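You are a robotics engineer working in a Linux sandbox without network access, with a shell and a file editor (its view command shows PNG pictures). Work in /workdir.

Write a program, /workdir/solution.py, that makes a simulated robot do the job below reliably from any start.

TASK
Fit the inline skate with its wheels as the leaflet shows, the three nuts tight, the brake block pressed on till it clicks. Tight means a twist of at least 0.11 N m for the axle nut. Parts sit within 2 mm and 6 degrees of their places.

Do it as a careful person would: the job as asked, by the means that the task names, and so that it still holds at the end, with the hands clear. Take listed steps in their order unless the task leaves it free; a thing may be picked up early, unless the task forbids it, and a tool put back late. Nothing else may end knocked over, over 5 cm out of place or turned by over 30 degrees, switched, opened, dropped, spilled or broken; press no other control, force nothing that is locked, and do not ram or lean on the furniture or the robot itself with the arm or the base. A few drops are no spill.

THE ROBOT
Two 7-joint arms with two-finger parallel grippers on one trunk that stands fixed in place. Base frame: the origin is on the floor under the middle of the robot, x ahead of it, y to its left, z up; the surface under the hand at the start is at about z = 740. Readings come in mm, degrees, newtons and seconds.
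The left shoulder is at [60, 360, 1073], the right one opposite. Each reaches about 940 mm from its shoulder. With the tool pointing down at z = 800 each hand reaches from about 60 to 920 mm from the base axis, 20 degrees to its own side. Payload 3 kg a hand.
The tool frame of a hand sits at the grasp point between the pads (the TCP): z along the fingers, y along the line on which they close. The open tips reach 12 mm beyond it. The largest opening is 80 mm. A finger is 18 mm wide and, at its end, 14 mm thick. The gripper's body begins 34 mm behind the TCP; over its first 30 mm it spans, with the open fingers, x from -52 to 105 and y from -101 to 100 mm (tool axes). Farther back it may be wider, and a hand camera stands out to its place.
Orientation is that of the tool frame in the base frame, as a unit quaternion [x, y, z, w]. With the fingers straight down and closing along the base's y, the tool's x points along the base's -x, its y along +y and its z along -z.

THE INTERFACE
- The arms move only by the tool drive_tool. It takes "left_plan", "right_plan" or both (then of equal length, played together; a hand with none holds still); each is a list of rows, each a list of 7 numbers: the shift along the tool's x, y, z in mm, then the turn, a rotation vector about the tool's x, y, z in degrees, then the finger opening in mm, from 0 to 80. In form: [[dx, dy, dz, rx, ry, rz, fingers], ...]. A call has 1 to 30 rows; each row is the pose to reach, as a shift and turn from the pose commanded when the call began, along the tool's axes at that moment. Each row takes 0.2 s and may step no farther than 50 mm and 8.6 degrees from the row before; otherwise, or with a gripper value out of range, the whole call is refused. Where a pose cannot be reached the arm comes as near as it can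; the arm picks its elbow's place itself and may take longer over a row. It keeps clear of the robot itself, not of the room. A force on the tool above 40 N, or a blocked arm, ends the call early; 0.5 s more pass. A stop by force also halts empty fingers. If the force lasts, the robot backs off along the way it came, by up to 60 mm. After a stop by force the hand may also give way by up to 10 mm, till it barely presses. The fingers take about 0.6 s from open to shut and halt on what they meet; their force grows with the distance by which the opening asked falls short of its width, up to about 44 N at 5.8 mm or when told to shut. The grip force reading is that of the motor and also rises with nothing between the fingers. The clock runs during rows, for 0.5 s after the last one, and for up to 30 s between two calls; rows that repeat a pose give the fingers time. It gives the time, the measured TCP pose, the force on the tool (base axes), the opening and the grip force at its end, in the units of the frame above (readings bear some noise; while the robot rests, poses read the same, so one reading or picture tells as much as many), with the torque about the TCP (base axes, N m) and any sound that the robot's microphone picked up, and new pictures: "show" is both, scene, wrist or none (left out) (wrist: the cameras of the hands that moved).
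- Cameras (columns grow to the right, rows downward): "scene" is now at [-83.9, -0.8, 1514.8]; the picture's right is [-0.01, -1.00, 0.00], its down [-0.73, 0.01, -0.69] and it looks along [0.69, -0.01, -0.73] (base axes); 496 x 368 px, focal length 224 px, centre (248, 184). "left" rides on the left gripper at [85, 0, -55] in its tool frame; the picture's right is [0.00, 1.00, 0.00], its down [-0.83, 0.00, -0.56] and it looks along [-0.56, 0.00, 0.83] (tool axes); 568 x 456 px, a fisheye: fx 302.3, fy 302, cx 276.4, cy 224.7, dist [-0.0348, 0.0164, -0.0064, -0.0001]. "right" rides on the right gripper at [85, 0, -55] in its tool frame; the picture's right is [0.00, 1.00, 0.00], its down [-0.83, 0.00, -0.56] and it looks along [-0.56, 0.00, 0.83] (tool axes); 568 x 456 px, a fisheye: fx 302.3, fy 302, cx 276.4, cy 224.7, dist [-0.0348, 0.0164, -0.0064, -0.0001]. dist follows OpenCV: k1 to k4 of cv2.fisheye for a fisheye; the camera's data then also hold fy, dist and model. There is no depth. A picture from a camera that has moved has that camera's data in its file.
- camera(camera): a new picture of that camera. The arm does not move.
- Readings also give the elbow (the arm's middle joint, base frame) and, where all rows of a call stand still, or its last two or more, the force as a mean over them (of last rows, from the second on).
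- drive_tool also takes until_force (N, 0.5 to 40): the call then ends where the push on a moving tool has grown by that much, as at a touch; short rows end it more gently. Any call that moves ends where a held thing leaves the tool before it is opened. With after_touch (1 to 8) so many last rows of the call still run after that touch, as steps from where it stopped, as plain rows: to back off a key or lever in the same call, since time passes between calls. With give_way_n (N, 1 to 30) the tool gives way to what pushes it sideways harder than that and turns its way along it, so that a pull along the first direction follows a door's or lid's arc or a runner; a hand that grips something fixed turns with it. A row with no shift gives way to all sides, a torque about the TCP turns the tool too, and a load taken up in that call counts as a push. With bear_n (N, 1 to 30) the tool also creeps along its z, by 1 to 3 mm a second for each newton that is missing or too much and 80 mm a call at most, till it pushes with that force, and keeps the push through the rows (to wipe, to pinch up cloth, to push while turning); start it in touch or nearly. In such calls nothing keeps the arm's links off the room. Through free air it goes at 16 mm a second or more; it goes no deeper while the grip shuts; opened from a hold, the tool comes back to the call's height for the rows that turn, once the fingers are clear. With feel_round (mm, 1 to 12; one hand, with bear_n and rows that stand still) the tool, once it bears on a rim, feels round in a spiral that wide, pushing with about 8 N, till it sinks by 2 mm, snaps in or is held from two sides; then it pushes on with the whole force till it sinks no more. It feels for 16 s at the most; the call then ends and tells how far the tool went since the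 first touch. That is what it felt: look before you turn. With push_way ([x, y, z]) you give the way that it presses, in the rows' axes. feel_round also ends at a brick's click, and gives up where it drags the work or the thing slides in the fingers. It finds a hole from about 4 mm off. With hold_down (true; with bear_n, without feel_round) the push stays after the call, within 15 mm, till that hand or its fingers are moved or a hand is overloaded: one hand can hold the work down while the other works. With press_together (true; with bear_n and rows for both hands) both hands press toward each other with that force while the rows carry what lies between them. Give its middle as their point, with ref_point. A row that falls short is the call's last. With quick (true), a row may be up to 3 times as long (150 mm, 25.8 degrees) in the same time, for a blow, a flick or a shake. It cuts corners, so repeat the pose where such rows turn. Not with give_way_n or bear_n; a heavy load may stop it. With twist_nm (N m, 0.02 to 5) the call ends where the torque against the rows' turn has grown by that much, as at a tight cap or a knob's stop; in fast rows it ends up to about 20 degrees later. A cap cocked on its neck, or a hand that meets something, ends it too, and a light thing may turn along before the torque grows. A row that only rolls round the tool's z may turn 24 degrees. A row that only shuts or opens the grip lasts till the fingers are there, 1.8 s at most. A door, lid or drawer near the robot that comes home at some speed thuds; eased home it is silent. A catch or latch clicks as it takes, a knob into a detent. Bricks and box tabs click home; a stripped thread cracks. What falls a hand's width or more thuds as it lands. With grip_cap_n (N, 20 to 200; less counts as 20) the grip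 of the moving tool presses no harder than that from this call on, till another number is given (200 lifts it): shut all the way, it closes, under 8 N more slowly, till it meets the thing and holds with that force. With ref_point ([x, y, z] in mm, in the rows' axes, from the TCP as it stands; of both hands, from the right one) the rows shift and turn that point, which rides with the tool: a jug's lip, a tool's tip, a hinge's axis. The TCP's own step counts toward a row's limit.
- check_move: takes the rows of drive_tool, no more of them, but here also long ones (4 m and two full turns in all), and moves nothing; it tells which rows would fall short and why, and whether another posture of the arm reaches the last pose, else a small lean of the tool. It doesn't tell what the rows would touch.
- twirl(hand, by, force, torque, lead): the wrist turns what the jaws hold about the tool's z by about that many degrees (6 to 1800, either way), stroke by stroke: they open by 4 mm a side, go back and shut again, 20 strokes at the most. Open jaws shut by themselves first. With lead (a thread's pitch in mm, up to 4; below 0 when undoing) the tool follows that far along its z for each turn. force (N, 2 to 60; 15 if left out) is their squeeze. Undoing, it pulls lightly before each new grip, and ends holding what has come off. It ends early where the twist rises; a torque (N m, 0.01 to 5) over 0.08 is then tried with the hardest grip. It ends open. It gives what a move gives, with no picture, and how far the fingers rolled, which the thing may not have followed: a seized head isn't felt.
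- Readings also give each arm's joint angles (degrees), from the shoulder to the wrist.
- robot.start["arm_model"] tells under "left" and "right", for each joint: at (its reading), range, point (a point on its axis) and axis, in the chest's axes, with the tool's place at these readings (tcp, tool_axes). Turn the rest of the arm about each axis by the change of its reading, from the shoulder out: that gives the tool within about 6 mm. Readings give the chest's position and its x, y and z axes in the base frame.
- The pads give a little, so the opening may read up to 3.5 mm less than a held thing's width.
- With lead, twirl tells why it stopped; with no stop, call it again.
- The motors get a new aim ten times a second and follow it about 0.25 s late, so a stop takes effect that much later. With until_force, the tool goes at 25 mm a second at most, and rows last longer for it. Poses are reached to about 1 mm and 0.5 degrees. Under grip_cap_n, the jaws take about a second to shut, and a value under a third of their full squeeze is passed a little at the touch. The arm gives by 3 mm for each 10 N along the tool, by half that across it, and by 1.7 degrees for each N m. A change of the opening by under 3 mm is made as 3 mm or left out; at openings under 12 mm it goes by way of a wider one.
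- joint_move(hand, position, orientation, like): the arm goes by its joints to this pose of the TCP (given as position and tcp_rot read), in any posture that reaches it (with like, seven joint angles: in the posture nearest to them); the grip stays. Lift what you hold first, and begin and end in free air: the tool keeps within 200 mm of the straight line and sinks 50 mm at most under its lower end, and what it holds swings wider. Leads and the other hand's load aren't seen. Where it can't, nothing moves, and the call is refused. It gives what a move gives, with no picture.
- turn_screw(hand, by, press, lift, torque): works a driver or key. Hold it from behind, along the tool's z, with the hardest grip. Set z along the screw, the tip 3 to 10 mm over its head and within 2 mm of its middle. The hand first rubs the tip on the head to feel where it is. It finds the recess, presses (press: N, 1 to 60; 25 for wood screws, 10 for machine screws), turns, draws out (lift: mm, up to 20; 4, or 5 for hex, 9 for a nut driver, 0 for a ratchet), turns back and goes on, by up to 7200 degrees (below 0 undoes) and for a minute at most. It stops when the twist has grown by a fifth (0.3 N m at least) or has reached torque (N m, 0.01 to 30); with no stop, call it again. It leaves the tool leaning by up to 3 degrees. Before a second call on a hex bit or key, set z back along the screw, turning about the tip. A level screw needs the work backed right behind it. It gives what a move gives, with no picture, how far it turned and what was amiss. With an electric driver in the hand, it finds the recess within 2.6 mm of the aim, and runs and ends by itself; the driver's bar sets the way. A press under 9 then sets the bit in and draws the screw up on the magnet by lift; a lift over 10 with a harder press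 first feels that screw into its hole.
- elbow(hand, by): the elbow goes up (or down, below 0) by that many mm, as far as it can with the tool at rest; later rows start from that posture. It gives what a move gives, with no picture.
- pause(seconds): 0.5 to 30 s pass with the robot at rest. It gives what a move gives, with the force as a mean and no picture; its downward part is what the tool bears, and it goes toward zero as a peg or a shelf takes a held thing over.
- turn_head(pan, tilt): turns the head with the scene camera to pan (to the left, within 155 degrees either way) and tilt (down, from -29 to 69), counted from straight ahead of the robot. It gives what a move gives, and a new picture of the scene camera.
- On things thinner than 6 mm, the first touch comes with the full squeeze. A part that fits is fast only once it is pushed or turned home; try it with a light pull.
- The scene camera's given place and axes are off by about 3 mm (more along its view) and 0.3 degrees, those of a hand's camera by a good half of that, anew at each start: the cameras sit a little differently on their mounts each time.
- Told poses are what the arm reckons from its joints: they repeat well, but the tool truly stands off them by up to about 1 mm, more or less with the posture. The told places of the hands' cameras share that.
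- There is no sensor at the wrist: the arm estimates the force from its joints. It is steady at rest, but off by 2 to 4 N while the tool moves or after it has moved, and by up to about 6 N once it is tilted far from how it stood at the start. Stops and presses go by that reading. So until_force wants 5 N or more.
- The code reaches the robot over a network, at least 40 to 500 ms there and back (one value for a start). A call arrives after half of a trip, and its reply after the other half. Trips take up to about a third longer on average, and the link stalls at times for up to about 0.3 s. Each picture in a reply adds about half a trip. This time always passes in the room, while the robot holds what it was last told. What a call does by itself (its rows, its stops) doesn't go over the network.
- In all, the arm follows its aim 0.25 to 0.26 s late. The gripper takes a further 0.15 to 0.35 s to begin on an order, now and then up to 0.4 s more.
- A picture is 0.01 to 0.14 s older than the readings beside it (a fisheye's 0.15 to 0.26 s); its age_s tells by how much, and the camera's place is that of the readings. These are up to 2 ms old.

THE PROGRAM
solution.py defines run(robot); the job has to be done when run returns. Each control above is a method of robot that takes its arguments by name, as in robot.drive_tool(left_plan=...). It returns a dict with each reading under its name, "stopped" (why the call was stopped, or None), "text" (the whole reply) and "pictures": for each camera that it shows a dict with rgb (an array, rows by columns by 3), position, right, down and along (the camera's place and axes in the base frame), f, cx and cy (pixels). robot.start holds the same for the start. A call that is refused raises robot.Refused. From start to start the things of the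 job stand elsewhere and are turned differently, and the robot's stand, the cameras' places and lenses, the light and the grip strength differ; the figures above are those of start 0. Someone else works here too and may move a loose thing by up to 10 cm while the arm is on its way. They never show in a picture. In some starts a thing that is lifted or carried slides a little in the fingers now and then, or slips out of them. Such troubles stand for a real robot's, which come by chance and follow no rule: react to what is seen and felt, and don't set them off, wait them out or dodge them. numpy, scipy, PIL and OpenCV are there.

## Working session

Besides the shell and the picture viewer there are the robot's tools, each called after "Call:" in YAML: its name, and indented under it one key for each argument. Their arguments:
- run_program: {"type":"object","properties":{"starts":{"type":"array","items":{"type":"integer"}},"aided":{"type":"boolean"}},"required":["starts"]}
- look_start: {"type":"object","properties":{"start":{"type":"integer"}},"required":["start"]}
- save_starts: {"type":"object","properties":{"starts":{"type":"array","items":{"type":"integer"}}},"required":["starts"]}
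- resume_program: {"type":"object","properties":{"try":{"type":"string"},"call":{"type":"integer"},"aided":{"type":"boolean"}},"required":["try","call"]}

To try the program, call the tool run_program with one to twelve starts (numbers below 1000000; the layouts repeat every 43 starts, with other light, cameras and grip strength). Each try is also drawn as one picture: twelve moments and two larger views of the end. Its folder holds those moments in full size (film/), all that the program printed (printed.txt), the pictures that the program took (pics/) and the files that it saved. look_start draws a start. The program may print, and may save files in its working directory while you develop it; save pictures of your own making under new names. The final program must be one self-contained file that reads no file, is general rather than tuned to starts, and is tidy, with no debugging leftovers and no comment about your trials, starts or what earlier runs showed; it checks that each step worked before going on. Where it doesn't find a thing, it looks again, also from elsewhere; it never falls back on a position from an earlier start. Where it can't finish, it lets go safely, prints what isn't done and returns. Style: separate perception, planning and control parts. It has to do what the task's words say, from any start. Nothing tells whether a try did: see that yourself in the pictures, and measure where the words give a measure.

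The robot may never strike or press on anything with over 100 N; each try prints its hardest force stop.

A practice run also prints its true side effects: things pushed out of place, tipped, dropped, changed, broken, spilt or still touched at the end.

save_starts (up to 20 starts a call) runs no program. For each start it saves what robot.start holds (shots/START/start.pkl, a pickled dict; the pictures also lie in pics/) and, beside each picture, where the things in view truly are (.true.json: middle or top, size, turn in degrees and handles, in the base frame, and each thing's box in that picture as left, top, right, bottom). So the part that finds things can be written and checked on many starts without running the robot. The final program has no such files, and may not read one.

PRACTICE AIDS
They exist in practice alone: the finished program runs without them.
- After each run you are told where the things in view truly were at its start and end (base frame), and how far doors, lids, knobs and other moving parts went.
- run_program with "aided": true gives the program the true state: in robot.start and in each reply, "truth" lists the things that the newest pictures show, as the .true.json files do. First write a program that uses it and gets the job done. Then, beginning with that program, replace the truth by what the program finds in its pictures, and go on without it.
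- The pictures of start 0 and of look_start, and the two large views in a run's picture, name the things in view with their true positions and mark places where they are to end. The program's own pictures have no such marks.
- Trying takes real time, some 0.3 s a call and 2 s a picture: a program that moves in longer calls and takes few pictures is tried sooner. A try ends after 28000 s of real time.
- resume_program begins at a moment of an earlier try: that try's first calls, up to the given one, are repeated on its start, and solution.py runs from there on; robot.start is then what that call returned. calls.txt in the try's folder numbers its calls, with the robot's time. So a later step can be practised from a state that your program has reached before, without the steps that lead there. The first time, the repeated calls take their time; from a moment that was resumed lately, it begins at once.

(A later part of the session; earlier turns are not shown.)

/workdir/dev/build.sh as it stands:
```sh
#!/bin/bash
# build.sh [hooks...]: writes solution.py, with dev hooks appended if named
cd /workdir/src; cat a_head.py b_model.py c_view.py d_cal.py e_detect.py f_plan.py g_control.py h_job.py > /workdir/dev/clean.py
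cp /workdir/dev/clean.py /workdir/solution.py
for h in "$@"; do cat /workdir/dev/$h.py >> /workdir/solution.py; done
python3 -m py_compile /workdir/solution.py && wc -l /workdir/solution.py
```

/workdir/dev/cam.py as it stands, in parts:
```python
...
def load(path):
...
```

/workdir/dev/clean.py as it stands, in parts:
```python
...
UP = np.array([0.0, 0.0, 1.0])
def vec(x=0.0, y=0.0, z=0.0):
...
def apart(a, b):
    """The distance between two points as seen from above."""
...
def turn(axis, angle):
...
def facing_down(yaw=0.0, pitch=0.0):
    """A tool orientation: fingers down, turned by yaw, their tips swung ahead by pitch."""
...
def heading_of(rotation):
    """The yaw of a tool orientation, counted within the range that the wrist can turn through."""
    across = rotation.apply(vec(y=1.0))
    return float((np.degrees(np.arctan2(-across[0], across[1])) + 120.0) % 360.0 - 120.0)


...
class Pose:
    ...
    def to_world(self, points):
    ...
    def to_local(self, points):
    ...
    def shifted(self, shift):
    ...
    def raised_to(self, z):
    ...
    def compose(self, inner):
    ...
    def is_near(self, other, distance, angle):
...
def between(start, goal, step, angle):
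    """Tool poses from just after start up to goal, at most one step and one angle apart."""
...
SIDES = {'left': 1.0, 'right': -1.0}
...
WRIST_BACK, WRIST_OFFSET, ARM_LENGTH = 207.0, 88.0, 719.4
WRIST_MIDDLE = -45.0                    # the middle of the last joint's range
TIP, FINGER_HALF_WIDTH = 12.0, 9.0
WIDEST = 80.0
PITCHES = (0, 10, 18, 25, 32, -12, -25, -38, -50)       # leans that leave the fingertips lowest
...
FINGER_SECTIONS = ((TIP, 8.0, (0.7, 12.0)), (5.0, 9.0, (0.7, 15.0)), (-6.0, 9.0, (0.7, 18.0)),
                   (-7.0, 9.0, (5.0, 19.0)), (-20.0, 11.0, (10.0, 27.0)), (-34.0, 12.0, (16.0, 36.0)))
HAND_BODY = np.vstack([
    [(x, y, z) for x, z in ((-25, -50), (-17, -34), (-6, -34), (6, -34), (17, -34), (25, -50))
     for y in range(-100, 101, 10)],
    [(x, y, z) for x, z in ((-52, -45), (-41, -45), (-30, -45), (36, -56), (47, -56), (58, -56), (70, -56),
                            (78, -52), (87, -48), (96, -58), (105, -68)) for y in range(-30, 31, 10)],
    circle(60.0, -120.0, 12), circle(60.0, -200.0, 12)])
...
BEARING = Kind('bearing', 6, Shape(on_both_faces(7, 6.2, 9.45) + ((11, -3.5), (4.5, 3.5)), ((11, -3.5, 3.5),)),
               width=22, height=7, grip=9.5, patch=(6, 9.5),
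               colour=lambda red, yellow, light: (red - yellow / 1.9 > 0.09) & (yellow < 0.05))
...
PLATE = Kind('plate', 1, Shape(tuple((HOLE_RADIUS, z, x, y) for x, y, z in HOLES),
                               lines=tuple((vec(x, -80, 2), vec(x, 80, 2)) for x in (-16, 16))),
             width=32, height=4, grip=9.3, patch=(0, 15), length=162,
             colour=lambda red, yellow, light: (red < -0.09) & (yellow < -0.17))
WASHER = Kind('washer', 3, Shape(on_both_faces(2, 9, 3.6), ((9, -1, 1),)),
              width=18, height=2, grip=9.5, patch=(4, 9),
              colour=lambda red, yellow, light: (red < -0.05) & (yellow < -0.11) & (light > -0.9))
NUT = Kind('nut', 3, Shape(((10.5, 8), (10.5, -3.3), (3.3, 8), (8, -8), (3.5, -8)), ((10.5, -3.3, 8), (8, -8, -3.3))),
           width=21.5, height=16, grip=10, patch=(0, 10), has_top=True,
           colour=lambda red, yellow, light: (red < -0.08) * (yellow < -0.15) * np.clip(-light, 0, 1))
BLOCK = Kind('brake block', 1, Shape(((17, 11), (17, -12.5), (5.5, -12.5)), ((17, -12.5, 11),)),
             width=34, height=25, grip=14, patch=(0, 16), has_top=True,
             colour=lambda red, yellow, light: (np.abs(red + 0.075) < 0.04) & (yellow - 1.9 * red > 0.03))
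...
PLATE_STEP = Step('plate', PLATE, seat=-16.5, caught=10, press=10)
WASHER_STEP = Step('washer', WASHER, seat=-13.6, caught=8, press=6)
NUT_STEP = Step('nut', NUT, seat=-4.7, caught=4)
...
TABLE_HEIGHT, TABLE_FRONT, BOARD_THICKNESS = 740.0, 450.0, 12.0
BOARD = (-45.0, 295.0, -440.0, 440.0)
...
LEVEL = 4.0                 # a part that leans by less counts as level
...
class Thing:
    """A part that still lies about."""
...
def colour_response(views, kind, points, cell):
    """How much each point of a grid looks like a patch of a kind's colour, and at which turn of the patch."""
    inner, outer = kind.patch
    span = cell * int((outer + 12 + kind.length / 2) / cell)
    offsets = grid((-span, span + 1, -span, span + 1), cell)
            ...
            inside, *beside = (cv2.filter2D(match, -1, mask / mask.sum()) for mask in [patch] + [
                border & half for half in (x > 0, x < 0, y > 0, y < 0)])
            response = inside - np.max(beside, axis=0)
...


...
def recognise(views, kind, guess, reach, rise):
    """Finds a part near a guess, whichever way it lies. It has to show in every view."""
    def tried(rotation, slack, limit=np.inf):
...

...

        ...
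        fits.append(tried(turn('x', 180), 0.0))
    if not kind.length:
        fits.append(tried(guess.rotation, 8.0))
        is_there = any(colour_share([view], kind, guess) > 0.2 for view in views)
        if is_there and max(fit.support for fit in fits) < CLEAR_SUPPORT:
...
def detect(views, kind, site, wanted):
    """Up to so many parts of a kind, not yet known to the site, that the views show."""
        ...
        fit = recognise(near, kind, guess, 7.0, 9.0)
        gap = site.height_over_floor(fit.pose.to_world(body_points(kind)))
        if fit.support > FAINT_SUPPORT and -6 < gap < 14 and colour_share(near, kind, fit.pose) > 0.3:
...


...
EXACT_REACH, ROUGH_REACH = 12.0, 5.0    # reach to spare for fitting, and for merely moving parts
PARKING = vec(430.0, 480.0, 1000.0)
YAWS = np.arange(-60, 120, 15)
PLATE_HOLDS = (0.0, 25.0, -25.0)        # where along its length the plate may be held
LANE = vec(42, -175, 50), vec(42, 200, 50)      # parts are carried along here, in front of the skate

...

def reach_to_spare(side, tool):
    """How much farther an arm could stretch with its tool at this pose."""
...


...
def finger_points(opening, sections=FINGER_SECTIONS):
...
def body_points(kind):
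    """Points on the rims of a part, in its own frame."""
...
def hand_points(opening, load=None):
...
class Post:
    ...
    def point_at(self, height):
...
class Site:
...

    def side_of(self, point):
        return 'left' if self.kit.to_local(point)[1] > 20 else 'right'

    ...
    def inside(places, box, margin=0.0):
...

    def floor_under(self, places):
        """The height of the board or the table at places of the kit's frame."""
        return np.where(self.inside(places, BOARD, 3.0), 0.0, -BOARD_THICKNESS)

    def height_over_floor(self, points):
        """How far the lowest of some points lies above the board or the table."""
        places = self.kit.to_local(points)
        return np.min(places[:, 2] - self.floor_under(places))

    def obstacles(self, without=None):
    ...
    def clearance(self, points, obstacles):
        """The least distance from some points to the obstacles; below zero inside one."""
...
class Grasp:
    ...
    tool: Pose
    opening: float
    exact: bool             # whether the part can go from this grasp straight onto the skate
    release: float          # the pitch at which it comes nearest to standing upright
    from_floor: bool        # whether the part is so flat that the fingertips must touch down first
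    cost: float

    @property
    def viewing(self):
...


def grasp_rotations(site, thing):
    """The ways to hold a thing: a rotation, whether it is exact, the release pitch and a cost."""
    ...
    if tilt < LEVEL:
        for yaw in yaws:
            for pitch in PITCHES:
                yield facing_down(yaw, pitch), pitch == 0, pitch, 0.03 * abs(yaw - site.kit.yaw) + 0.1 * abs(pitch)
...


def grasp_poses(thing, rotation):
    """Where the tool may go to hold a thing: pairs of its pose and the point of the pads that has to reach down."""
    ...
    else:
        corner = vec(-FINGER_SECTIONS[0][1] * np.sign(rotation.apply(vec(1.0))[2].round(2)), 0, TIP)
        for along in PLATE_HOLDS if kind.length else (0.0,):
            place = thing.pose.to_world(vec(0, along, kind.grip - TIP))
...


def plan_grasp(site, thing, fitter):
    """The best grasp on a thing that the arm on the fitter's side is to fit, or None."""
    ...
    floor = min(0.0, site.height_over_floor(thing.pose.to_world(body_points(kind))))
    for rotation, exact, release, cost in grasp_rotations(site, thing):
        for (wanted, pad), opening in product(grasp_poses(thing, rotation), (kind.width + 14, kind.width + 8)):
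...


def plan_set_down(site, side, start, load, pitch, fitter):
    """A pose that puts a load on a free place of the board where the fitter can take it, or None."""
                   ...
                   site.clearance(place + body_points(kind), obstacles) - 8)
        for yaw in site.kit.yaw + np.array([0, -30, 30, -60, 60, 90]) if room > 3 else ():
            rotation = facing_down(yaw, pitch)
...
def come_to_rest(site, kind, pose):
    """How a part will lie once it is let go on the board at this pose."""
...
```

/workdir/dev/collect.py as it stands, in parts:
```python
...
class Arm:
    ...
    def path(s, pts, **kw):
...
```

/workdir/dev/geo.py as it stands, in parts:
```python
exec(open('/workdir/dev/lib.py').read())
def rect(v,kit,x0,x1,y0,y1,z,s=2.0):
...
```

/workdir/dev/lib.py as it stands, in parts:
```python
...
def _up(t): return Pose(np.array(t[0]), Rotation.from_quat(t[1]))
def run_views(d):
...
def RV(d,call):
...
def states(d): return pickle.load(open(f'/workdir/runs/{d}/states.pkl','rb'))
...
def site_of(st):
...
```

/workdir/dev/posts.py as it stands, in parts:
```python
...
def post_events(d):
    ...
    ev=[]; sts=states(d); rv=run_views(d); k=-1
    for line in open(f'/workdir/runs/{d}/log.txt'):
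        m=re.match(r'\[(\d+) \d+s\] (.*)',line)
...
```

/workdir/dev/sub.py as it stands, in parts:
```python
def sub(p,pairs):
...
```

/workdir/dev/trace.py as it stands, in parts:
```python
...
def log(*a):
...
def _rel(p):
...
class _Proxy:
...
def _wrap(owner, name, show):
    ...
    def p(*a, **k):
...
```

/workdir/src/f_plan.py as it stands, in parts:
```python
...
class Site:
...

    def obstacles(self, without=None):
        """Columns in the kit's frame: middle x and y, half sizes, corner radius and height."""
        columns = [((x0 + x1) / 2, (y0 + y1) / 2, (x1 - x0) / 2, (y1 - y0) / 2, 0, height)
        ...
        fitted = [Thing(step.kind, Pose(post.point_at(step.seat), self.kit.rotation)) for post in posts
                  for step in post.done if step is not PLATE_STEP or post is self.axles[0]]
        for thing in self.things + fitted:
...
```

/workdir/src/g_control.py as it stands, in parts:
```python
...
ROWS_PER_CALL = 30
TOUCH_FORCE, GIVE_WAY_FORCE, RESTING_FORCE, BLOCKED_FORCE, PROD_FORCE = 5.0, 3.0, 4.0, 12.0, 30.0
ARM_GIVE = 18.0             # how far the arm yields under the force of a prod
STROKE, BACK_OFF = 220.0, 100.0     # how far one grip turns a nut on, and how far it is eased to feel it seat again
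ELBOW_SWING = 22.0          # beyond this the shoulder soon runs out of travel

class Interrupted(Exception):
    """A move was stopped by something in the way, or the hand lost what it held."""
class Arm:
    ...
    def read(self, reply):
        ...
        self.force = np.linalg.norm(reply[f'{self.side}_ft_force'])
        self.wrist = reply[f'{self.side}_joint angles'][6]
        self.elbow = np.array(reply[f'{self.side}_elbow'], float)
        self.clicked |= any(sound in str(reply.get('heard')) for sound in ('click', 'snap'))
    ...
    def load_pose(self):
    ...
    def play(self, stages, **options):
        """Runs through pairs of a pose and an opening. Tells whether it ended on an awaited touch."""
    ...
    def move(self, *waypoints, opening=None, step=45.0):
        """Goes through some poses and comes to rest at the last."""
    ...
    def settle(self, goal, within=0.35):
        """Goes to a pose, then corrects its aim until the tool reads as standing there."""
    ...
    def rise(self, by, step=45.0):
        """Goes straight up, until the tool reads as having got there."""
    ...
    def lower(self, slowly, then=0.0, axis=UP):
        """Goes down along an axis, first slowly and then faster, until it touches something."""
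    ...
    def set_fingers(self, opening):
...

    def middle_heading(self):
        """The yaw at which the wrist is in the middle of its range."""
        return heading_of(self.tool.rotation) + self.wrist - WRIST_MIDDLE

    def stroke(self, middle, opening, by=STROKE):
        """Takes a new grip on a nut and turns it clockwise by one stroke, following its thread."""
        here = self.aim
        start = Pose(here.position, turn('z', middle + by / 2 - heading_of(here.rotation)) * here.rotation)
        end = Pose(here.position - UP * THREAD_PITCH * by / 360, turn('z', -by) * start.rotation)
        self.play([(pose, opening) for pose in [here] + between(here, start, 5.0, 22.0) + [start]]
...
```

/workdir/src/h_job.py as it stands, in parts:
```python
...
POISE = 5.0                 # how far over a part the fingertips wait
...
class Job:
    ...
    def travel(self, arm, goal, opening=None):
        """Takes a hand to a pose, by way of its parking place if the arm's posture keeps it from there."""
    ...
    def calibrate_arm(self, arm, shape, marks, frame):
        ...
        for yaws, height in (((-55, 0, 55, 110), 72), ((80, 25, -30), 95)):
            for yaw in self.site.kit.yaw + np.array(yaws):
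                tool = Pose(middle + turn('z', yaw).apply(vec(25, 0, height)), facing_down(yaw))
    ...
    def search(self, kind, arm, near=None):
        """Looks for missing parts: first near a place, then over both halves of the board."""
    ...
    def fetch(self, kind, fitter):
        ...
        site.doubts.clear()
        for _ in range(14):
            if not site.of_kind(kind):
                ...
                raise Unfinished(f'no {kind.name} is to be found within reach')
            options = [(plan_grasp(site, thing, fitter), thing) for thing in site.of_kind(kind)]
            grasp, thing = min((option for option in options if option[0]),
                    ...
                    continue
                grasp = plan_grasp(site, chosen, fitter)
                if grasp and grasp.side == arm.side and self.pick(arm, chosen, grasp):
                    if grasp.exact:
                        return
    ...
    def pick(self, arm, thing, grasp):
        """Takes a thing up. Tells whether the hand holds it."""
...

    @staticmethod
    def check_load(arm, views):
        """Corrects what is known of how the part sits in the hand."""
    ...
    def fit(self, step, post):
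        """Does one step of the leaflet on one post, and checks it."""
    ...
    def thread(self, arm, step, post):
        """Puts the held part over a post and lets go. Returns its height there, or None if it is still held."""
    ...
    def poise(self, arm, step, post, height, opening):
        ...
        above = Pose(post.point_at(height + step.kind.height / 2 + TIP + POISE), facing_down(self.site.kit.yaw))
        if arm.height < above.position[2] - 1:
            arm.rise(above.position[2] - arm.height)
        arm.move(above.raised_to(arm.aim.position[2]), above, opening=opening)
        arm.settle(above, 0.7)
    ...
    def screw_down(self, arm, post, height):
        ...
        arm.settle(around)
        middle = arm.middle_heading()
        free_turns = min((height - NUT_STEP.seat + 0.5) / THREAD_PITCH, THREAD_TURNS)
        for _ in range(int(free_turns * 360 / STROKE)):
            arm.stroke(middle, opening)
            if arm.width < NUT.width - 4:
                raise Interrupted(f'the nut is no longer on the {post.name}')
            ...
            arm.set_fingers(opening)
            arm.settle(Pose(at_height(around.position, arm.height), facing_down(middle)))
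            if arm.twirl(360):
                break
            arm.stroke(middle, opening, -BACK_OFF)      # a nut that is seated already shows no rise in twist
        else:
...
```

```bash
cd /workdir && cp -r src dev/src_035 && python3 - <<'E'
exec(open('/workdir/dev/sub.py').read())
sub('src/a_head.py',[('''    """The yaw of a tool orientation, counted within the range that the wrist can turn through."""
    across = rotation.apply(vec(y=1.0))
    return float((np.degrees(np.arctan2(-across[0], across[1])) + 120.0) % 360.0 - 120.0)
''','''    """The yaw of a tool orientation."""
    across = rotation.apply(vec(y=1.0))
    return float(np.degrees(np.arctan2(-across[0], across[1])))
''')])
sub('src/b_model.py',[("WRIST_MIDDLE = -45.0                    # the middle of the last joint's range\n",
"EASY_YAW = {'left': -60.0, 'right': 60.0}       # about the middle of each wrist's range\n")])
sub('src/g_control.py',[
("        self.wrist = reply[f'{self.side}_joint angles'][6]\n",""),
('''    def middle_heading(self):
        """The yaw at which the wrist is in the middle of its range."""
        return heading_of(self.tool.rotation) + self.wrist - WRIST_MIDDLE

    def stroke(self, middle, opening, by=STROKE):
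        """Takes a new grip on a nut and turns it clockwise by one stroke, following its thread."""
        here = self.aim
        start = Pose(here.position, turn('z', middle + by / 2 - heading_of(here.rotation)) * here.rotation)
''','''    def drag(self, shift):
        """Slides what lies under the fingertips along, bearing down on it."""
        poses = between(self.aim, self.aim.shifted(shift), 8.0, 8.0)
        self.play([(pose, self.opening) for pose in [self.aim] * 4 + poses + poses[-1:]],
                  bear_n=DRAG_FORCE, push_way=self.aim.rotation.inv().apply(-UP).tolist())

    def stroke(self, opening, by=STROKE):
        """Takes a new grip on a nut and turns it clockwise by one stroke, following its thread."""
        here = self.aim
        start = Pose(here.position, turn('z', EASY_YAW[self.side] + by / 2 - heading_of(here.rotation)) * here.rotation)
'''),
("TOUCH_FORCE, GIVE_WAY_FORCE, RESTING_FORCE, BLOCKED_FORCE, PROD_FORCE = 5.0, 3.0, 4.0, 12.0, 30.0\n",
 "TOUCH_FORCE, DRAG_FORCE, PROD_FORCE = 5.0, 9.0, 30.0\nGIVE_WAY_FORCE, RESTING_FORCE, BLOCKED_FORCE = 3.0, 4.0, 12.0\n"),
("ELBOW_SWING = 22.0 ","TWIRL_YAW = 50.0            # from here either wrist has room to turn clockwise\nELBOW_SWING = 22.0 "),
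])
sub('src/e_detect.py',[
("border & half for half in (x > 0, x < 0, y > 0, y < 0)])","border & side for side in (x > 0, x < 0, y > kind.length / 2, y < -kind.length / 2)])"),
('''    if not kind.length:
        fits.append(tried(guess.rotation, 8.0))
''','''    if kind.length:
        fits += [tried(turn('z', guess.yaw) * turn(axis, sign * lean), 4.0)
                 for axis, lean in (('y', 12), ('y', 23), ('x', 7)) for sign in (-1, 1)]
    else:
        fits.append(tried(guess.rotation, 8.0))
'''),
("gap = site.height_over_floor(fit.pose.to_world(body_points(kind)))","gap = site.height_over_floor(fit.pose.to_world(body_points(kind)), margin=-6.0)"),
])
sub('src/f_plan.py',[
("YAWS = np.arange(-60, 120, 15)\n","YAWS = np.arange(0, 180, 15)\n"),
('''def reach_to_spare(side, tool):''','''def wrist_yaw(side, yaw):
    """Of the two yaws at which the fingers close along one line, the one that suits an arm's wrist."""
    lowest = EASY_YAW[side] / 2 - 90
    return (yaw - lowest) % 180 + lowest


def reach_to_spare(side, tool):'''),
('''    def floor_under(self, places):
        """The height of the board or the table at places of the kit's frame."""
        return np.where(self.inside(places, BOARD, 3.0), 0.0, -BOARD_THICKNESS)

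    def height_over_floor(self, points):
        """How far the lowest of some points lies above the board or the table."""
        places = self.kit.to_local(points)
        return np.min(places[:, 2] - self.floor_under(places))
''','''    def floor_under(self, places, margin=3.0):
        """The height of the table, or of the board grown by a margin, at places of the kit's frame."""
        return np.where(self.inside(places, BOARD, margin), 0.0, -BOARD_THICKNESS)

    def height_over_floor(self, points, margin=3.0):
        """How far the lowest of some points lies above the board or the table."""
        places = self.kit.to_local(points)
        return np.min(places[:, 2] - self.floor_under(places, margin))
'''),
('''    def side_of(self, point):''','''    def without(self, thing):
        """The site as it will be once a thing has left its place."""
        site = copy(self)
        site.things = [other for other in self.things if other is not thing]
        return site

    def side_of(self, point):'''),
('''    opening: float
    exact: bool             # whether the part can go from this grasp straight onto the skate
    release: float          # the pitch at which it comes nearest to standing upright
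    from_floor: bool        # whether the part is so flat that the fingertips must touch down first
    cost: float
''','''    opening: float
    cost: float
    exact: bool = False         # whether the part can go from this grasp straight onto the skate
    release: float = 0.0        # the pitch at which it comes nearest to standing upright
    from_floor: bool = False    # whether the part is so flat that the fingertips must touch down first
    drag: np.ndarray = None     # if the fingertips only rest on the part: the shift by which they slide it
'''),
(('def grasp_rotations(site, thing):','    for yaw in yaws:\n        lean ='),'''def grasp_rotations(site, thing, side):
    """The ways for an arm to hold a thing: a rotation, whether it is exact, the release pitch and a cost."""
    tilt, axis = thing.pose.tilt, thing.pose.axis
    if thing.kind.length:
        for roll in (7.0, 0.0, -7.0) if tilt < LEVEL else ():
            yield turn('z', wrist_yaw(side, thing.pose.yaw + 90)) * turn('x', roll) * facing_down(), True, 0.0, 0.0
        return
    yaws = wrist_yaw(side, YAWS + site.kit.yaw)
    if tilt < LEVEL:
        for yaw in yaws:
            for pitch in PITCHES:
                yield facing_down(yaw, pitch), pitch == 0, pitch, 0.03 * abs(yaw - site.kit.yaw) + 0.1 * abs(pitch)
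        return
    if tilt < 170:
        yaws = wrist_yaw(side, np.degrees(np.arctan2(axis[1], axis[0])) + np.array([0, -8, 8]))
'''),
('''def grasp_poses(thing, rotation):''','''def leading_edge(rotation):
    """The middle of the fingertips' lowest edge, in the tool's frame."""
    return vec(-FINGER_SECTIONS[0][1] * np.sign(rotation.apply(vec(1.0))[2].round(2)), 0, TIP)


def grasp_poses(thing, rotation):'''),
("        corner = vec(-FINGER_SECTIONS[0][1] * np.sign(rotation.apply(vec(1.0))[2].round(2)), 0, TIP)\n","        corner = leading_edge(rotation)\n"),
(('    for rotation, exact, release, cost in grasp_rotations(site, thing):','def plan_set_down'),'''    ways = [(side, *way) for side in SIDES for way in grasp_rotations(site, thing, side)]
    for side, rotation, exact, release, cost in ways:
        for (wanted, pad), opening in product(grasp_poses(thing, rotation), (kind.width + 14, kind.width + 8)):
            gap = site.height_over_floor(wanted.to_world(finger_points(opening, FINGER_SECTIONS[:1]))) - floor
            tool = wanted.shifted(UP * max(0.0, 1.0 - gap))
            spare = reach_to_spare(side, tool)
            highest_pad = tool.to_world(pad)[2] + 0.5 * kind.width * abs(rotation.apply(vec(y=1))[2])
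            if spare < ROUGH_REACH or highest_pad > thing.pose.position[2] + max(kind.height / 2 - 3, 0.5):
                continue
            room = min(site.clearance(tool.to_world(hand_points(opening)), obstacles),
                       site.height_over_floor(tool.to_world(HAND_BODY)))
            if room > -1.0:
                direct = exact and side == fitter and spare > EXACT_REACH
                price = (cost + 2.0 * max(0.0, 8 - room) + 10 * max(0.0, 2 - room) + 0.5 * (kind.width + 14 - opening)
                         + 20 * sum(tool.is_near(failed, 8.0, 12.0) for failed in site.failed_grasps)
                         + 20 / spare + (0 if direct else 25 + 5 * (side != site.side_of(tool.position))))
                grasps.append(Grasp(side, tool, opening, price, direct, release, gap < 1 and kind.is_flat))
    return min(grasps, key=lambda grasp: grasp.cost, default=None)


def plan_press(site, spot, shifts, obstacles):
    """The arm and the pose that put shut fingertips on a spot and keep the hand clear through some shifts."""
    options, points = [(2.0, None, None)], hand_points(0.0)
    for side, yaw, pitch in product(SIDES, (0, 45, 90, 135), (0, 18, 32)):
        rotation = facing_down(wrist_yaw(side, site.kit.yaw + yaw), pitch)
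        tool = Pose(spot - rotation.apply(leading_edge(rotation)), rotation)
        spare = min(reach_to_spare(side, tool.shifted(shift)) for shift in shifts[[0, -1]])
        if spare > EXACT_REACH:
            room = min(site.clearance(tool.to_world(points) + shift, obstacles) for shift in shifts)
            options.append((min(room, 8.0) + 0.001 * spare - 0.01 * pitch, side, tool))
    return max(options, key=lambda option: option[0])[1:]


def plan_drag(site, thing, fitter):
    """A way to slide a thing that no hand can get round to where one can, or None."""
    kind, obstacles = thing.kind, site.obstacles(without=thing)
    body = thing.pose.to_world(body_points(kind))
    tightest = min(site.clearance(body, obstacles), 0.0) - 3
    for distance, angle in product(np.arange(20, 70 + 1.2 * kind.length, 20), range(0, 360, 45)):
        way = turn('z', site.kit.yaw + angle).apply(vec(1.0))
        shifts = np.arange(0, distance + 1, 10)[:, None] * way
        end = come_to_rest(site, kind, thing.pose.shifted(shifts[-1]))
        if (not site.inside(site.kit.to_local(end.position), BOARD, -kind.width / 2)
                or site.clearance(end.to_world(body_points(kind)), obstacles) < 4
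                or min(site.clearance(body + shift, obstacles) for shift in shifts) < tightest):
            continue
        ahead = thing.pose.to_world(vec(y=0.4 * kind.length * way @ thing.pose.rotation.apply(vec(y=1.0))))
        side, tool = plan_press(site, ahead + UP * (end.position[2] - site.kit.position[2]), shifts, obstacles)
        grasp = side and plan_grasp(site.without(thing), Thing(kind, end), fitter)
        if grasp and grasp.cost < ROOMY_GRASP:
            return Grasp(side, tool, kind.width + 14, DRAG_COST + distance, drag=shifts[-1])
    return None


def plan_taking(site, thing, fitter):
    return plan_grasp(site, thing, fitter) or plan_drag(site, thing, fitter)


'''),
("        for yaw in site.kit.yaw + np.array([0, -30, 30, -60, 60, 90]) if room > 3 else ():","        for yaw in wrist_yaw(side, site.kit.yaw + np.array([0, -30, 30, -55, 55, 90])) if room > 3 else ():"),
("LANE = vec(42","ROOMY_GRASP, DRAG_COST = 32.0, 200.0    # a grasp of this cost leaves room; any grasp is better than a drag\nLANE = vec(42"),
])
sub('src/h_job.py',[
("            for yaw in self.site.kit.yaw + np.array(yaws):","            for yaw in self.site.kit.yaw - SIDES[arm.side] * np.array(yaws):"),
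("        for _ in range(14):","        for _ in range(20):"),
("options = [(plan_grasp(site, thing, fitter), thing) for","options = [(plan_taking(site, thing, fitter), thing) for"),
('''                grasp = plan_grasp(site, chosen, fitter)
                if grasp and grasp.side == arm.side and self.pick(arm, chosen, grasp):
''','''                grasp = plan_taking(site, chosen, fitter)
                if grasp is None or grasp.side != arm.side:
                    continue
                if grasp.drag is not None:
                    self.slide(arm, chosen, grasp)
                elif self.pick(arm, chosen, grasp):
'''),
('''    @staticmethod
    def check_load(arm, views):''','''    def slide(self, arm, thing, grasp):
        """Slides a thing out of a tight spot under the fingertips, and looks where it has got to."""
        self.travel(arm, grasp.tool.shifted(15 * UP), 0.0)
        arm.settle(grasp.tool.shifted(15 * UP), 0.7)
        arm.lower(22.0)
        self.site.things.remove(thing)
        arm.drag(grasp.drag)
        arm.rise(30.0)
        self.search(thing.kind, arm, thing.pose.position + grasp.drag)

    @staticmethod
    def check_load(arm, views):'''),
('''        if arm.height < above.position[2] - 1:
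            arm.rise(above.position[2] - arm.height)
''','''        clear = above.position[2]
        if apart(arm.tool.position, above.position) > 3:
            clear = max(clear, post.tip.position[2] + TIP + 2 * POISE)
        if arm.height < clear - 1:
            arm.rise(clear - arm.height)
'''),
("        middle = arm.middle_heading()\n",""),
("            arm.stroke(middle, opening)\n            if arm.width","            arm.stroke(opening)\n            if arm.width"),
("facing_down(middle)","facing_down(TWIRL_YAW)"),
("arm.stroke(middle, opening, -BACK_OFF)      #","arm.stroke(opening, -BACK_OFF)      #"),
("            arm.stroke(middle, opening)\n","            arm.stroke(opening)\n"),
])
E
cat dev/sub.py; dev/build.sh trace; grep -n "WRIST_MIDDLE\|middle_heading\|YAWS" dev/clean.py | cut -c1-140; sed -n '/^def grasp_rotations/,/^def leading_edge/p' src/f_plan.py
```

```text
def sub(p,pairs):
    p='/workdir/'+p; s=open(p).read()
    for a,b in pairs:
        if isinstance(a,tuple): a=s[s.index(a[0]):s.index(a[1],s.index(a[0]))] if a[1] else s[s.index(a[0]):]
        assert s.count(a)==1,(p,a[:60],s.count(a))
        s=s.replace(a,b)
    open(p,'w').write(s)
1894 /workdir/solution.py
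703:YAWS = np.arange(0, 180, 15)
959:    yaws = wrist_yaw(side, YAWS + site.kit.yaw)
def grasp_rotations(site, thing, side):
    """The ways for an arm to hold a thing: a rotation, whether it is exact, the release pitch and a cost."""
    tilt, axis = thing.pose.tilt, thing.pose.axis
    if thing.kind.length:
        for roll in (7.0, 0.0, -7.0) if tilt < LEVEL else ():
            yield turn('z', wrist_yaw(side, thing.pose.yaw + 90)) * turn('x', roll) * facing_down(), True, 0.0, 0.0
        return
    yaws = wrist_yaw(side, YAWS + site.kit.yaw)
    if tilt < LEVEL:
        for yaw in yaws:
            for pitch in PITCHES:
                yield facing_down(yaw, pitch), pitch == 0, pitch, 0.03 * abs(yaw - site.kit.yaw) + 0.1 * abs(pitch)
        return
    if tilt < 170:
        yaws = wrist_yaw(side, np.degrees(np.arctan2(axis[1], axis[0])) + np.array([0, -8, 8]))
    for yaw in yaws:
        lean = np.degrees(np.arctan2(turn('z', -yaw).apply(axis)[0], axis[2]))
        for pitch in PITCHES:
            for swing in (lean, lean - 360 * np.sign(lean)):
                release = np.clip(pitch + swing, min(PITCHES), max(PITCHES))
                left_over = abs(pitch + swing - release)
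                cost = 0.5 * left_over + 0.05 * abs(pitch) + 0.03 * abs(yaw - site.kit.yaw)
                yield facing_down(yaw, pitch), False, release, cost


def leading_edge(rotation):
```

```bash
cd /workdir && cat > /tmp/t1.py <<'E'
exec(open('/workdir/dev/lib.py').read())
import re
for d in sorted(glob.glob('/workdir/runs/035_*')):
    d=os.path.basename(d); rv=list(run_views(d)); st=states(d); kit=_up(st[0]['kit']); out=[]
    for l in open(f'/workdir/runs/{d}/log.txt'):
        m=re.match(r'\[(\d+) .*recognise plate views (\d) \[(.*?)\] tilt (\S+) sup (\S+)',l)
        if m and float(m[5])>0.5 and not (d.endswith('22') and int(m[1])>452):
            c=int(m[1]); i=rv.index(c); vs=[RV(d,k) for k in rv[i-int(m[2])+1:i+1]]
            g=kit.compose(Pose(np.array(m[3].split(),float)))
            t=time.time(); f=recognise(vs,PLATE,g,8.0,2.5)
            out.append('%s tilt %.1f sup %.2f/%s'%(kit.to_local(f.pose.position).round(0),f.pose.tilt,f.support,m[5]))
    print(d[-2:],out,'%.1fs'%(time.time()-t))
d='035_start22'; s=site_of(states(d)[-1]); s.things=[t for t in s.things if t.kind is not PLATE]
rv=list(run_views(d))
for c,n in ((464,3),(476,3),(490,3),(498,4),(516,3),(631,4)):
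    i=rv.index(c); vs=[RV(d,k) for k in rv[i-n+1:i+1]]
    r=detect(vs,PLATE,s,1); print(c,[(s.kit.to_local(t.pose.position),round(t.pose.yaw),round(t.pose.tilt)) for t in r])
    if c==464: th=r[0]
s.things.append(th)
t=time.time(); g=plan_taking(s,th,'right'); print(time.time()-t, g and (g.side,s.kit.to_local(g.tool.position),heading_of(g.tool.rotation),180-g.tool.tilt,g.drag,g.cost))
E
python3 /tmp/t1.py
```

```text
20 ['[ 2. -3. 10.] tilt 0.0 sup 0.77/0.77', '[ 1. -0. 12.] tilt 0.0 sup 0.76/0.76'] 2.7s
21 ['[ 1.  0. 13.] tilt 0.0 sup 0.74/0.74', '[ 3.  1. 11.] tilt 0.0 sup 0.72/0.72'] 2.9s
22 ['[2. 0. 8.] tilt 0.0 sup 0.74/0.74', '[ 1.  0. 12.] tilt 0.0 sup 0.72/0.72'] 2.6s
23 ['[ 0. -1. 11.] tilt 0.0 sup 0.80/0.81', '[-0.  0. 12.] tilt 0.0 sup 0.73/0.73'] 2.9s
24 ['[ 1. -0. 13.] tilt 0.0 sup 0.67/0.67', '[ 1. -0. 12.] tilt 0.0 sup 0.68/0.68'] 3.0s
25 ['[1. 0. 9.] tilt 0.0 sup 0.79/0.79', '[ 1.  0. 10.] tilt 0.0 sup 0.79/0.79'] 2.8s
26 ['[-2. -0. 14.] tilt 0.0 sup 0.83/0.83', '[ 1.  1. 11.] tilt 0.0 sup 0.75/0.75'] 3.2s
27 ['[ 1. -0.  9.] tilt 0.0 sup 0.73/0.73', '[ 2. -1. 12.] tilt 0.0 sup 0.58/0.58'] 3.0s
28 ['[ 2.  1. 10.] tilt 0.0 sup 0.82/0.82', '[ 1.  1. 12.] tilt 0.0 sup 0.71/0.71'] 2.6s
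29 ['[ 1. -0. 15.] tilt 0.0 sup 0.87/0.87', '[ 0.  1. 13.] tilt 0.0 sup 0.72/0.72'] 3.2s
30 ['[-3.  1. 12.] tilt 0.0 sup 0.59/0.59', '[ 1.  0. 12.] tilt 0.0 sup 0.71/0.71'] 3.0s
31 ['[-4. -2. 14.] tilt 0.0 sup 0.84/0.84', '[-1. -0. 11.] tilt 0.0 sup 0.75/0.75'] 3.3s
464 [(array([ 54.11, -30.94,   2.  ]), -5, 0)]
476 [(array([ 54.35, -30.86,   2.  ]), -5, 0)]
490 [(array([ 55.  , -31.62,   2.  ]), -5, 0)]
498 [(array([ 53.82, -28.2 ,   2.  ]), -5, 0)]
516 [(array([ 54.7 , -31.05,   2.  ]), -5, 0)]
631 [(array([ 54.  , -30.08,   2.  ]), -5, 0)]
0.255068302154541 None
```

```bash
cd /workdir && cat > /tmp/t2.py <<'E'
exec(open('/workdir/dev/lib.py').read())
d='035_start22'; site=site_of(states(d)[-1]); site.things=[t for t in site.things if t.kind is not PLATE]
thing=Thing(PLATE,site.kit.compose(Pose(vec(54,-31,2),turn('z',-5)))); site.things.append(thing)
print([(t.kind.name,site.kit.to_local(t.pose.position).round()) for t in site.things])
kind, obstacles = thing.kind, site.obstacles(without=thing)
body = thing.pose.to_world(body_points(kind)); print(site.clearance(body,obstacles))
for distance, angle in product(np.arange(100, 70 + 1.2 * kind.length, 20), (90,270)):
    way = turn('z', site.kit.yaw + angle).apply(vec(1.0))
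    shifts = np.arange(0, distance + 1, 10)[:, None] * way
    end = come_to_rest(site, kind, thing.pose.shifted(shifts[-1]))
    ahead = thing.pose.to_world(vec(y=0.4 * kind.length * way @ thing.pose.rotation.apply(vec(y=1.0))))
    side, tool = plan_press(site, ahead + UP * 2, shifts, obstacles)
    g=plan_grasp(site.without(thing), Thing(kind, end), 'right')
    print(distance,angle,round(site.clearance(end.to_world(body_points(kind)), obstacles),1),round(min(site.clearance(body + shift, obstacles) for shift in shifts),1),side,g and (g.side,round(g.cost,1)))
E
python3 /tmp/t2.py
```

```text
[('washer', array([180., 215.,  13.])), ('washer', array([180., 280.,  13.])), ('washer', array([180., 345.,  13.])), ('nut', array([ -35., -271.,    8.])), ('nut', array([ 101., -223.,    8.])), ('nut', array([ 141., -290.,    8.])), ('brake block', array([  61., -317.,   12.])), ('plate', array([ 54., -31.,   2.]))]
-2.4691992087324834
100.0 90 0.1 -7.0 None None
100.0 270 -1.4 -5.6 right None
120.0 90 1.8 -7.0 None None
120.0 270 -3.2 -5.6 right ('right', np.float64(0.1))
140.0 90 3.6 -7.0 None None
140.0 270 -4.9 -5.6 right ('right', np.float64(2.0))
160.0 90 4.6 -7.0 None None
160.0 270 -0.6 -5.6 right ('right', np.float64(0.1))
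180.0 90 -3.7 -7.0 None ('left', np.float64(26.8))
180.0 270 -3.8 -5.6 right ('right', np.float64(0.1))
200.0 90 -2.5 -7.0 None ('right', np.float64(0.2))
200.0 270 -13.4 -13.4 None ('right', np.float64(0.1))
220.0 90 -0.8 -7.0 None ('right', np.float64(0.2))
220.0 270 -13.5 -14.4 None ('right', np.float64(0.1))
240.0 90 -2.5 -7.0 None ('right', np.float64(0.2))
240.0 270 -14.0 -14.4 None ('right', np.float64(1.2))
260.0 90 -4.1 -7.0 None ('right', np.float64(0.2))
260.0 270 -15.6 -15.6 None ('right', np.float64(38.2))
```

```bash
cd /workdir && python3 - <<'E'
exec(open('/workdir/dev/sub.py').read())
sub('src/f_plan.py',[("min(site.clearance(body, obstacles), 0.0) - 3\n","min(site.clearance(body, obstacles), 0.0) - 4       # what is dragged swings past what it grazes\n"),
("range(0, 360, 45)):\n        way","range(0, 360, 15)):\n        way"),
("                or site.clearance(end.to_world(body_points(kind)), obstacles) < 4\n                or min(site.clearance(body + shift, obstacles) for shift in shifts) < tightest):",
 "                or site.clearance(end.to_world(body_points(kind)), obstacles) < -4\n                or any(site.clearance(body + shift, obstacles) < tightest for shift in shifts)):")])
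E
dev/build.sh trace; cat > /tmp/t2.py <<'E'
exec(open('/workdir/dev/lib.py').read())
d='035_start22'; site0=site_of(states(d)[-1]); site0.things=[t for t in site0.things if t.kind is not PLATE]
for k,x,y,z,yaw,ax,lean in [(PLATE,54,-31,2,-5,'y',0),(PLATE,54,0,2,5,'y',0),(PLATE,45,20,2,0,'y',0),(PLATE,60,-10,2,0,'y',0),(PLATE,33,0,8,0,'y',22),(PLATE,28,-20,8,3,'y',22),(PLATE,-33,0,8,0,'y',-22),(PLATE,0,-100,8,0,'x',7),(PLATE,15,0,12,15,'x',0),(PLATE,10,70,12,0,'x',0),(PLATE,20,0,12,0,'x',0),(WASHER,69,-10,1,0,'x',0),(WASHER,32,45,1,0,'x',0),(NUT,68,-10,8,0,'x',0),(BEARING,67,70,3.5,0,'x',0),(BLOCK,61,70,12.5,0,'x',0),(NUT,400,500,8,0,'x',0)]:
    site=copy(site0); thing=Thing(k,site.kit.compose(Pose(vec(x,y,z),turn('z',yaw)*turn(ax,lean)))); site.things=site0.things+[thing]
    t=time.time(); g=plan_taking(site,thing,'right')
    print(k.name,x,y,yaw,lean,'%.1fs'%(time.time()-t), g and (g.side,site.kit.to_local(g.tool.position).round(),round(heading_of(g.tool.rotation)),round(180-g.tool.tilt),None if g.drag is None else g.drag.round(),round(g.cost)))
E
python3 /tmp/t2.py
```

```text
1894 /workdir/solution.py
plate 54 -31 -5 0 5.9s ('right', array([ 49., -95.,  18.]), 0, 32, array([-26., -97.,   0.]), 300)
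plate 54 0 5 0 10.6s ('right', array([ 59., -53.,  18.]), 0, 32, array([ -80., -139.,    0.]), 360)
plate 45 20 0 0 11.1s ('right', array([ 49., -45.,  18.]), 0, 18, array([  -0., -160.,    0.]), 360)
plate 60 -10 0 0 21.9s None
plate 33 0 0 22 12.3s ('left', array([33., 65., 24.]), 0, 32, array([  0., 140.,   0.]), 340)
plate 28 -20 3 22 8.5s ('right', array([ 32., -82.,  24.]), 0, 32, array([ -36., -135.,    0.]), 340)
plate -33 0 0 -22 0.5s None
plate 0 -100 0 7 3.4s ('right', array([   0., -162.,   14.]), 0, 0, array([-16., -58.,   0.]), 260)
plate 15 0 15 0 0.1s ('right', array([14., -0., 21.]), 105, 7, None, 35)
plate 10 70 0 0 0.1s ('right', array([ 9., 95., 21.]), 90, 7, None, 40)
plate 20 0 0 0 0.1s ('right', array([19., 25., 21.]), 90, 7, None, 18)
washer 69 -10 0 0 10.1s None
washer 32 45 0 0 1.0s ('left', array([36., 45., 15.]), 0, 18, None, 27)
nut 68 -10 0 0 0.8s ('right', array([ 63., -10.,  16.]), 0, 32, None, 50)
bearing 67 70 0 0 9.1s None
brake block 61 70 0 0 0.9s ('left', array([55., 70., 25.]), 0, 25, None, 28)
nut 400 500 0 0 0.1s None
```

```bash
cd /workdir && python3 - <<'E'
exec(open('/workdir/dev/sub.py').read())
sub('src/f_plan.py',[(("def plan_press(site","def plan_drag"),'''def plan_press(site, spots, shifts, obstacles):
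    """An arm and a pose that put shut fingertips on one of some spots and keep the hand clear through some shifts."""
    points = hand_points(0.0)
    sides = sorted(SIDES, key=lambda side: side != site.side_of(spots[0] + shifts[-1]))
    for least, spot, side, pitch, yaw in product((6.0, 1.0), spots, sides, (0, 18, 32), (0, 45, 135, 90)):
        rotation = facing_down(wrist_yaw(side, site.kit.yaw + yaw), pitch)
        tool = Pose(spot - rotation.apply(leading_edge(rotation)), rotation)
        if all(reach_to_spare(side, tool.shifted(shift)) > EXACT_REACH
               and site.clearance(tool.to_world(points) + shift, obstacles) > least for shift in shifts):
            return side, tool
    return None, None


'''),
("BOARD, -kind.width / 2)","BOARD, -6.0)"),
('''        side, tool = plan_press(site, ahead + UP * (end.position[2] - site.kit.position[2]), shifts, obstacles)
''','''        spots = ahead + site.kit.rotation.apply([vec(x * kind.width, 0, lying) for x in (0.0, -0.3)])
        side, tool = plan_press(site, spots, shifts, obstacles)
'''),
("        ahead = thing.pose.to_world(vec(y=0.4","        lying = end.position[2] - site.kit.position[2]\n        ahead = thing.pose.to_world(vec(y=0.4")])
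E
dev/build.sh trace; python3 /tmp/t2.py
```

```text
1896 /workdir/solution.py
plate 54 -31 -5 0 2.2s ('right', array([ 52., -95.,  18.]), 0, 18, array([-26., -97.,   0.]), 300)
plate 54 0 5 0 2.9s ('right', array([ 58., -41.,  18.]), 0, 32, array([-85., -85.,   0.]), 320)
plate 45 20 0 0 1.9s ('left', array([36., 85., 18.]), 0, 32, array([  0., 120.,   0.]), 320)
plate 60 -10 0 0 4.1s ('left', array([60., 36., 18.]), 0, 32, array([-99.,  99.,   0.]), 340)
plate 33 0 0 22 2.9s ('left', array([37., 65., 24.]), 0, 18, array([  0., 140.,   0.]), 340)
plate 28 -20 3 22 4.0s ('right', array([ 26., -82.,  24.]), 0, 18, array([ -36., -135.,    0.]), 340)
plate -33 0 0 -22 0.1s ('left', array([-33.,  65.,  22.]), -45, 0, array([ 0., 20.,  0.]), 220)
plate 0 -100 0 7 0.5s ('right', array([ -0., -68.,  26.]), 0, 0, array([-35.,  20.,   0.]), 240)
plate 15 0 15 0 0.1s ('right', array([14., -0., 21.]), 105, 7, None, 35)
plate 10 70 0 0 0.1s ('right', array([ 9., 95., 21.]), 90, 7, None, 40)
plate 20 0 0 0 0.1s ('right', array([19., 25., 21.]), 90, 7, None, 18)
washer 69 -10 0 0 9.1s None
washer 32 45 0 0 1.0s ('left', array([36., 45., 15.]), 0, 18, None, 27)
nut 68 -10 0 0 1.0s ('right', array([ 63., -10.,  16.]), 0, 32, None, 50)
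bearing 67 70 0 0 8.6s None
brake block 61 70 0 0 1.0s ('left', array([55., 70., 25.]), 0, 25, None, 28)
nut 400 500 0 0 0.1s None
```

```bash
cd /workdir && python3 - <<'E'
exec(open('/workdir/dev/sub.py').read())
sub('src/f_plan.py',[
('''    def obstacles(self, without=None):
''','''    def obstacles(self, without=None, overhanging=True):
'''),
("for step in post.done if step is not PLATE_STEP or post is self.axles[0]]","for step in post.done if overhanging and (step is not PLATE_STEP or post is self.axles[0])]"),
('''    kind, obstacles = thing.kind, site.obstacles(without=thing)
    body = thing.pose.to_world(body_points(kind))
    tightest = min(site.clearance(body, obstacles), 0.0) - 4       # what is dragged swings past what it grazes
''','''    kind, obstacles, on_floor = thing.kind, site.obstacles(thing), site.obstacles(thing, overhanging=False)
    body = thing.pose.to_world(body_points(kind))
    tightest = np.clip(site.clearance(body, on_floor), -3.0, 0.0) - 2.5     # what is dragged swings past what it grazes
'''),
("site.clearance(end.to_world(body_points(kind)), obstacles) < -4\n                or any(site.clearance(body + shift, obstacles) < tightest for shift in shifts)):",
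 "site.clearance(end.to_world(body_points(kind)), on_floor) < -1\n                or any(site.clearance(body + shift, on_floor) < tightest for shift in shifts[1:])):")])
E
dev/build.sh trace; python3 /tmp/t2.py | grep -v "None, [0-9]"; cat > /tmp/t3.py <<'E'
exec(open('/workdir/dev/lib.py').read())
d='035_start22'; site=site_of(states(d)[-1]); site.things=[t for t in site.things if t.kind is not PLATE]
thing=Thing(WASHER,site.kit.compose(Pose(vec(69,-10,1)))); site.things.append(thing); ob=site.obstacles(thing)
sh=np.arange(0,41,10)[:,None]*vec(-1.0)
print(plan_press(site,[site.kit.to_world(vec(63.6,-10,2))],sh,ob)[0])
for x in (49,29,9):
    g=plan_grasp(site.without(thing),Thing(WASHER,site.kit.compose(Pose(vec(x,-10,1)))),'left'); print(x,g and (g.cost,g.side,g.exact,heading_of(g.tool.rotation),180-g.tool.tilt))
r=facing_down(0,32); tool=Pose(site.kit.to_world(vec(63.6,-10,2))-r.apply(leading_edge(r)),r); p=tool.to_world(hand_points(0.0))
c=np.array([site.clearance(q[None],ob) for q in p]); print(c.min(), hand_points(0.0)[c.argmin()], site.kit.to_local(p[c.argmin()]))
E
python3 /tmp/t3.py
```

```text
1896 /workdir/solution.py
plate 54 -31 -5 0 2.3s ('right', array([ 52., -95.,  18.]), 0, 18, array([  -0., -120.,    0.]), 320)
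plate 54 0 5 0 2.3s ('right', array([ 50., -64.,  18.]), 0, 32, array([  -0., -160.,    0.]), 360)
plate 45 20 0 0 3.0s ('right', array([ 49., -45.,  18.]), 0, 18, array([  -0., -160.,    0.]), 360)
plate 60 -10 0 0 4.1s ('right', array([ 51., -75.,  18.]), 0, 32, array([  -0., -140.,    0.]), 340)
plate 33 0 0 22 2.9s ('left', array([37., 65., 24.]), 0, 18, array([  0., 160.,   0.]), 360)
plate 28 -20 3 22 3.4s ('right', array([ 32., -83.,  24.]), 0, 32, array([  36., -135.,    0.]), 340)
plate -33 0 0 -22 0.1s ('left', array([-33.,  63.,  22.]), -45, 0, array([-5., 19.,  0.]), 220)
plate 0 -100 0 7 0.3s ('right', array([ -0., -83.,  24.]), 0, 0, array([-39.,  10.,   0.]), 240)
washer 69 -10 0 0 8.7s None
bearing 67 70 0 0 7.9s None
nut 400 500 0 0 0.1s None
None
49 (np.float64(27.56685601602353), 'right', False, -0.03195194489135389, 25.00000000000003)
29 (np.float64(27.31514030848057), 'right', False, 14.968048055108643, 17.99999999999997)
9 (np.float64(39.12580394711934), 'left', np.True_, -0.031951944891360995, 0.0)
-5.811869960087648 [-8.  -0.7 12. ] [ 77.17 -10.69  10.48]
```

```bash
cd /workdir && cat > dev/drop.py <<'E'

_rng = None
_pick0, _choose0 = Job.pick, choose_fitter
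def _pick(j, arm, thing, grasp):
    global _rng
    ok = _pick0(j, arm, thing, grasp)
    if ok and thing.kind is PLATE and _rng is None:
        _rng = np.random.default_rng(int(abs(sum(j.robot.start['right_position'])) * 10))
        place = j.site.kit.to_world(vec(_rng.uniform(22, 58), _rng.uniform(-35, 35), _rng.uniform(95, 120)))
        arm.move(arm.aim.raised_to(place[2]), Pose(place - arm.aim.rotation.apply(arm.load.pose.position), arm.aim.rotation))
        log('DROP at', _rel(arm.load_pose.position))
        arm.load = None; arm.set_fingers(45.0)
        raise Interrupted('the test let the plate fall')
    return ok
Job.pick = _pick
def choose_fitter(site, kind, post):
    if kind is NUT and reach_to_spare('left', Pose(post.point_at(10.0), facing_down())) > EXACT_REACH: return 'left'
    return _choose0(site, kind, post)
_wrap(Job, 'slide', lambda r, j, arm, th, g: '%s from %s tilt %.0f by %s h%.0f t%.0f' % (th.kind.name, _rel(th.pose.position), th.pose.tilt, g.drag, heading_of(g.tool.rotation), 180 - g.tool.tilt))
E
cat > dev/stop2.py <<'E'
SKIP = lambda step, post: not (step is PLATE_STEP or post == 'middle axle' and step in (WASHER_STEP, NUT_STEP))
E
dev/build.sh trace drop stop2
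```

```text
1916 /workdir/solution.py
```

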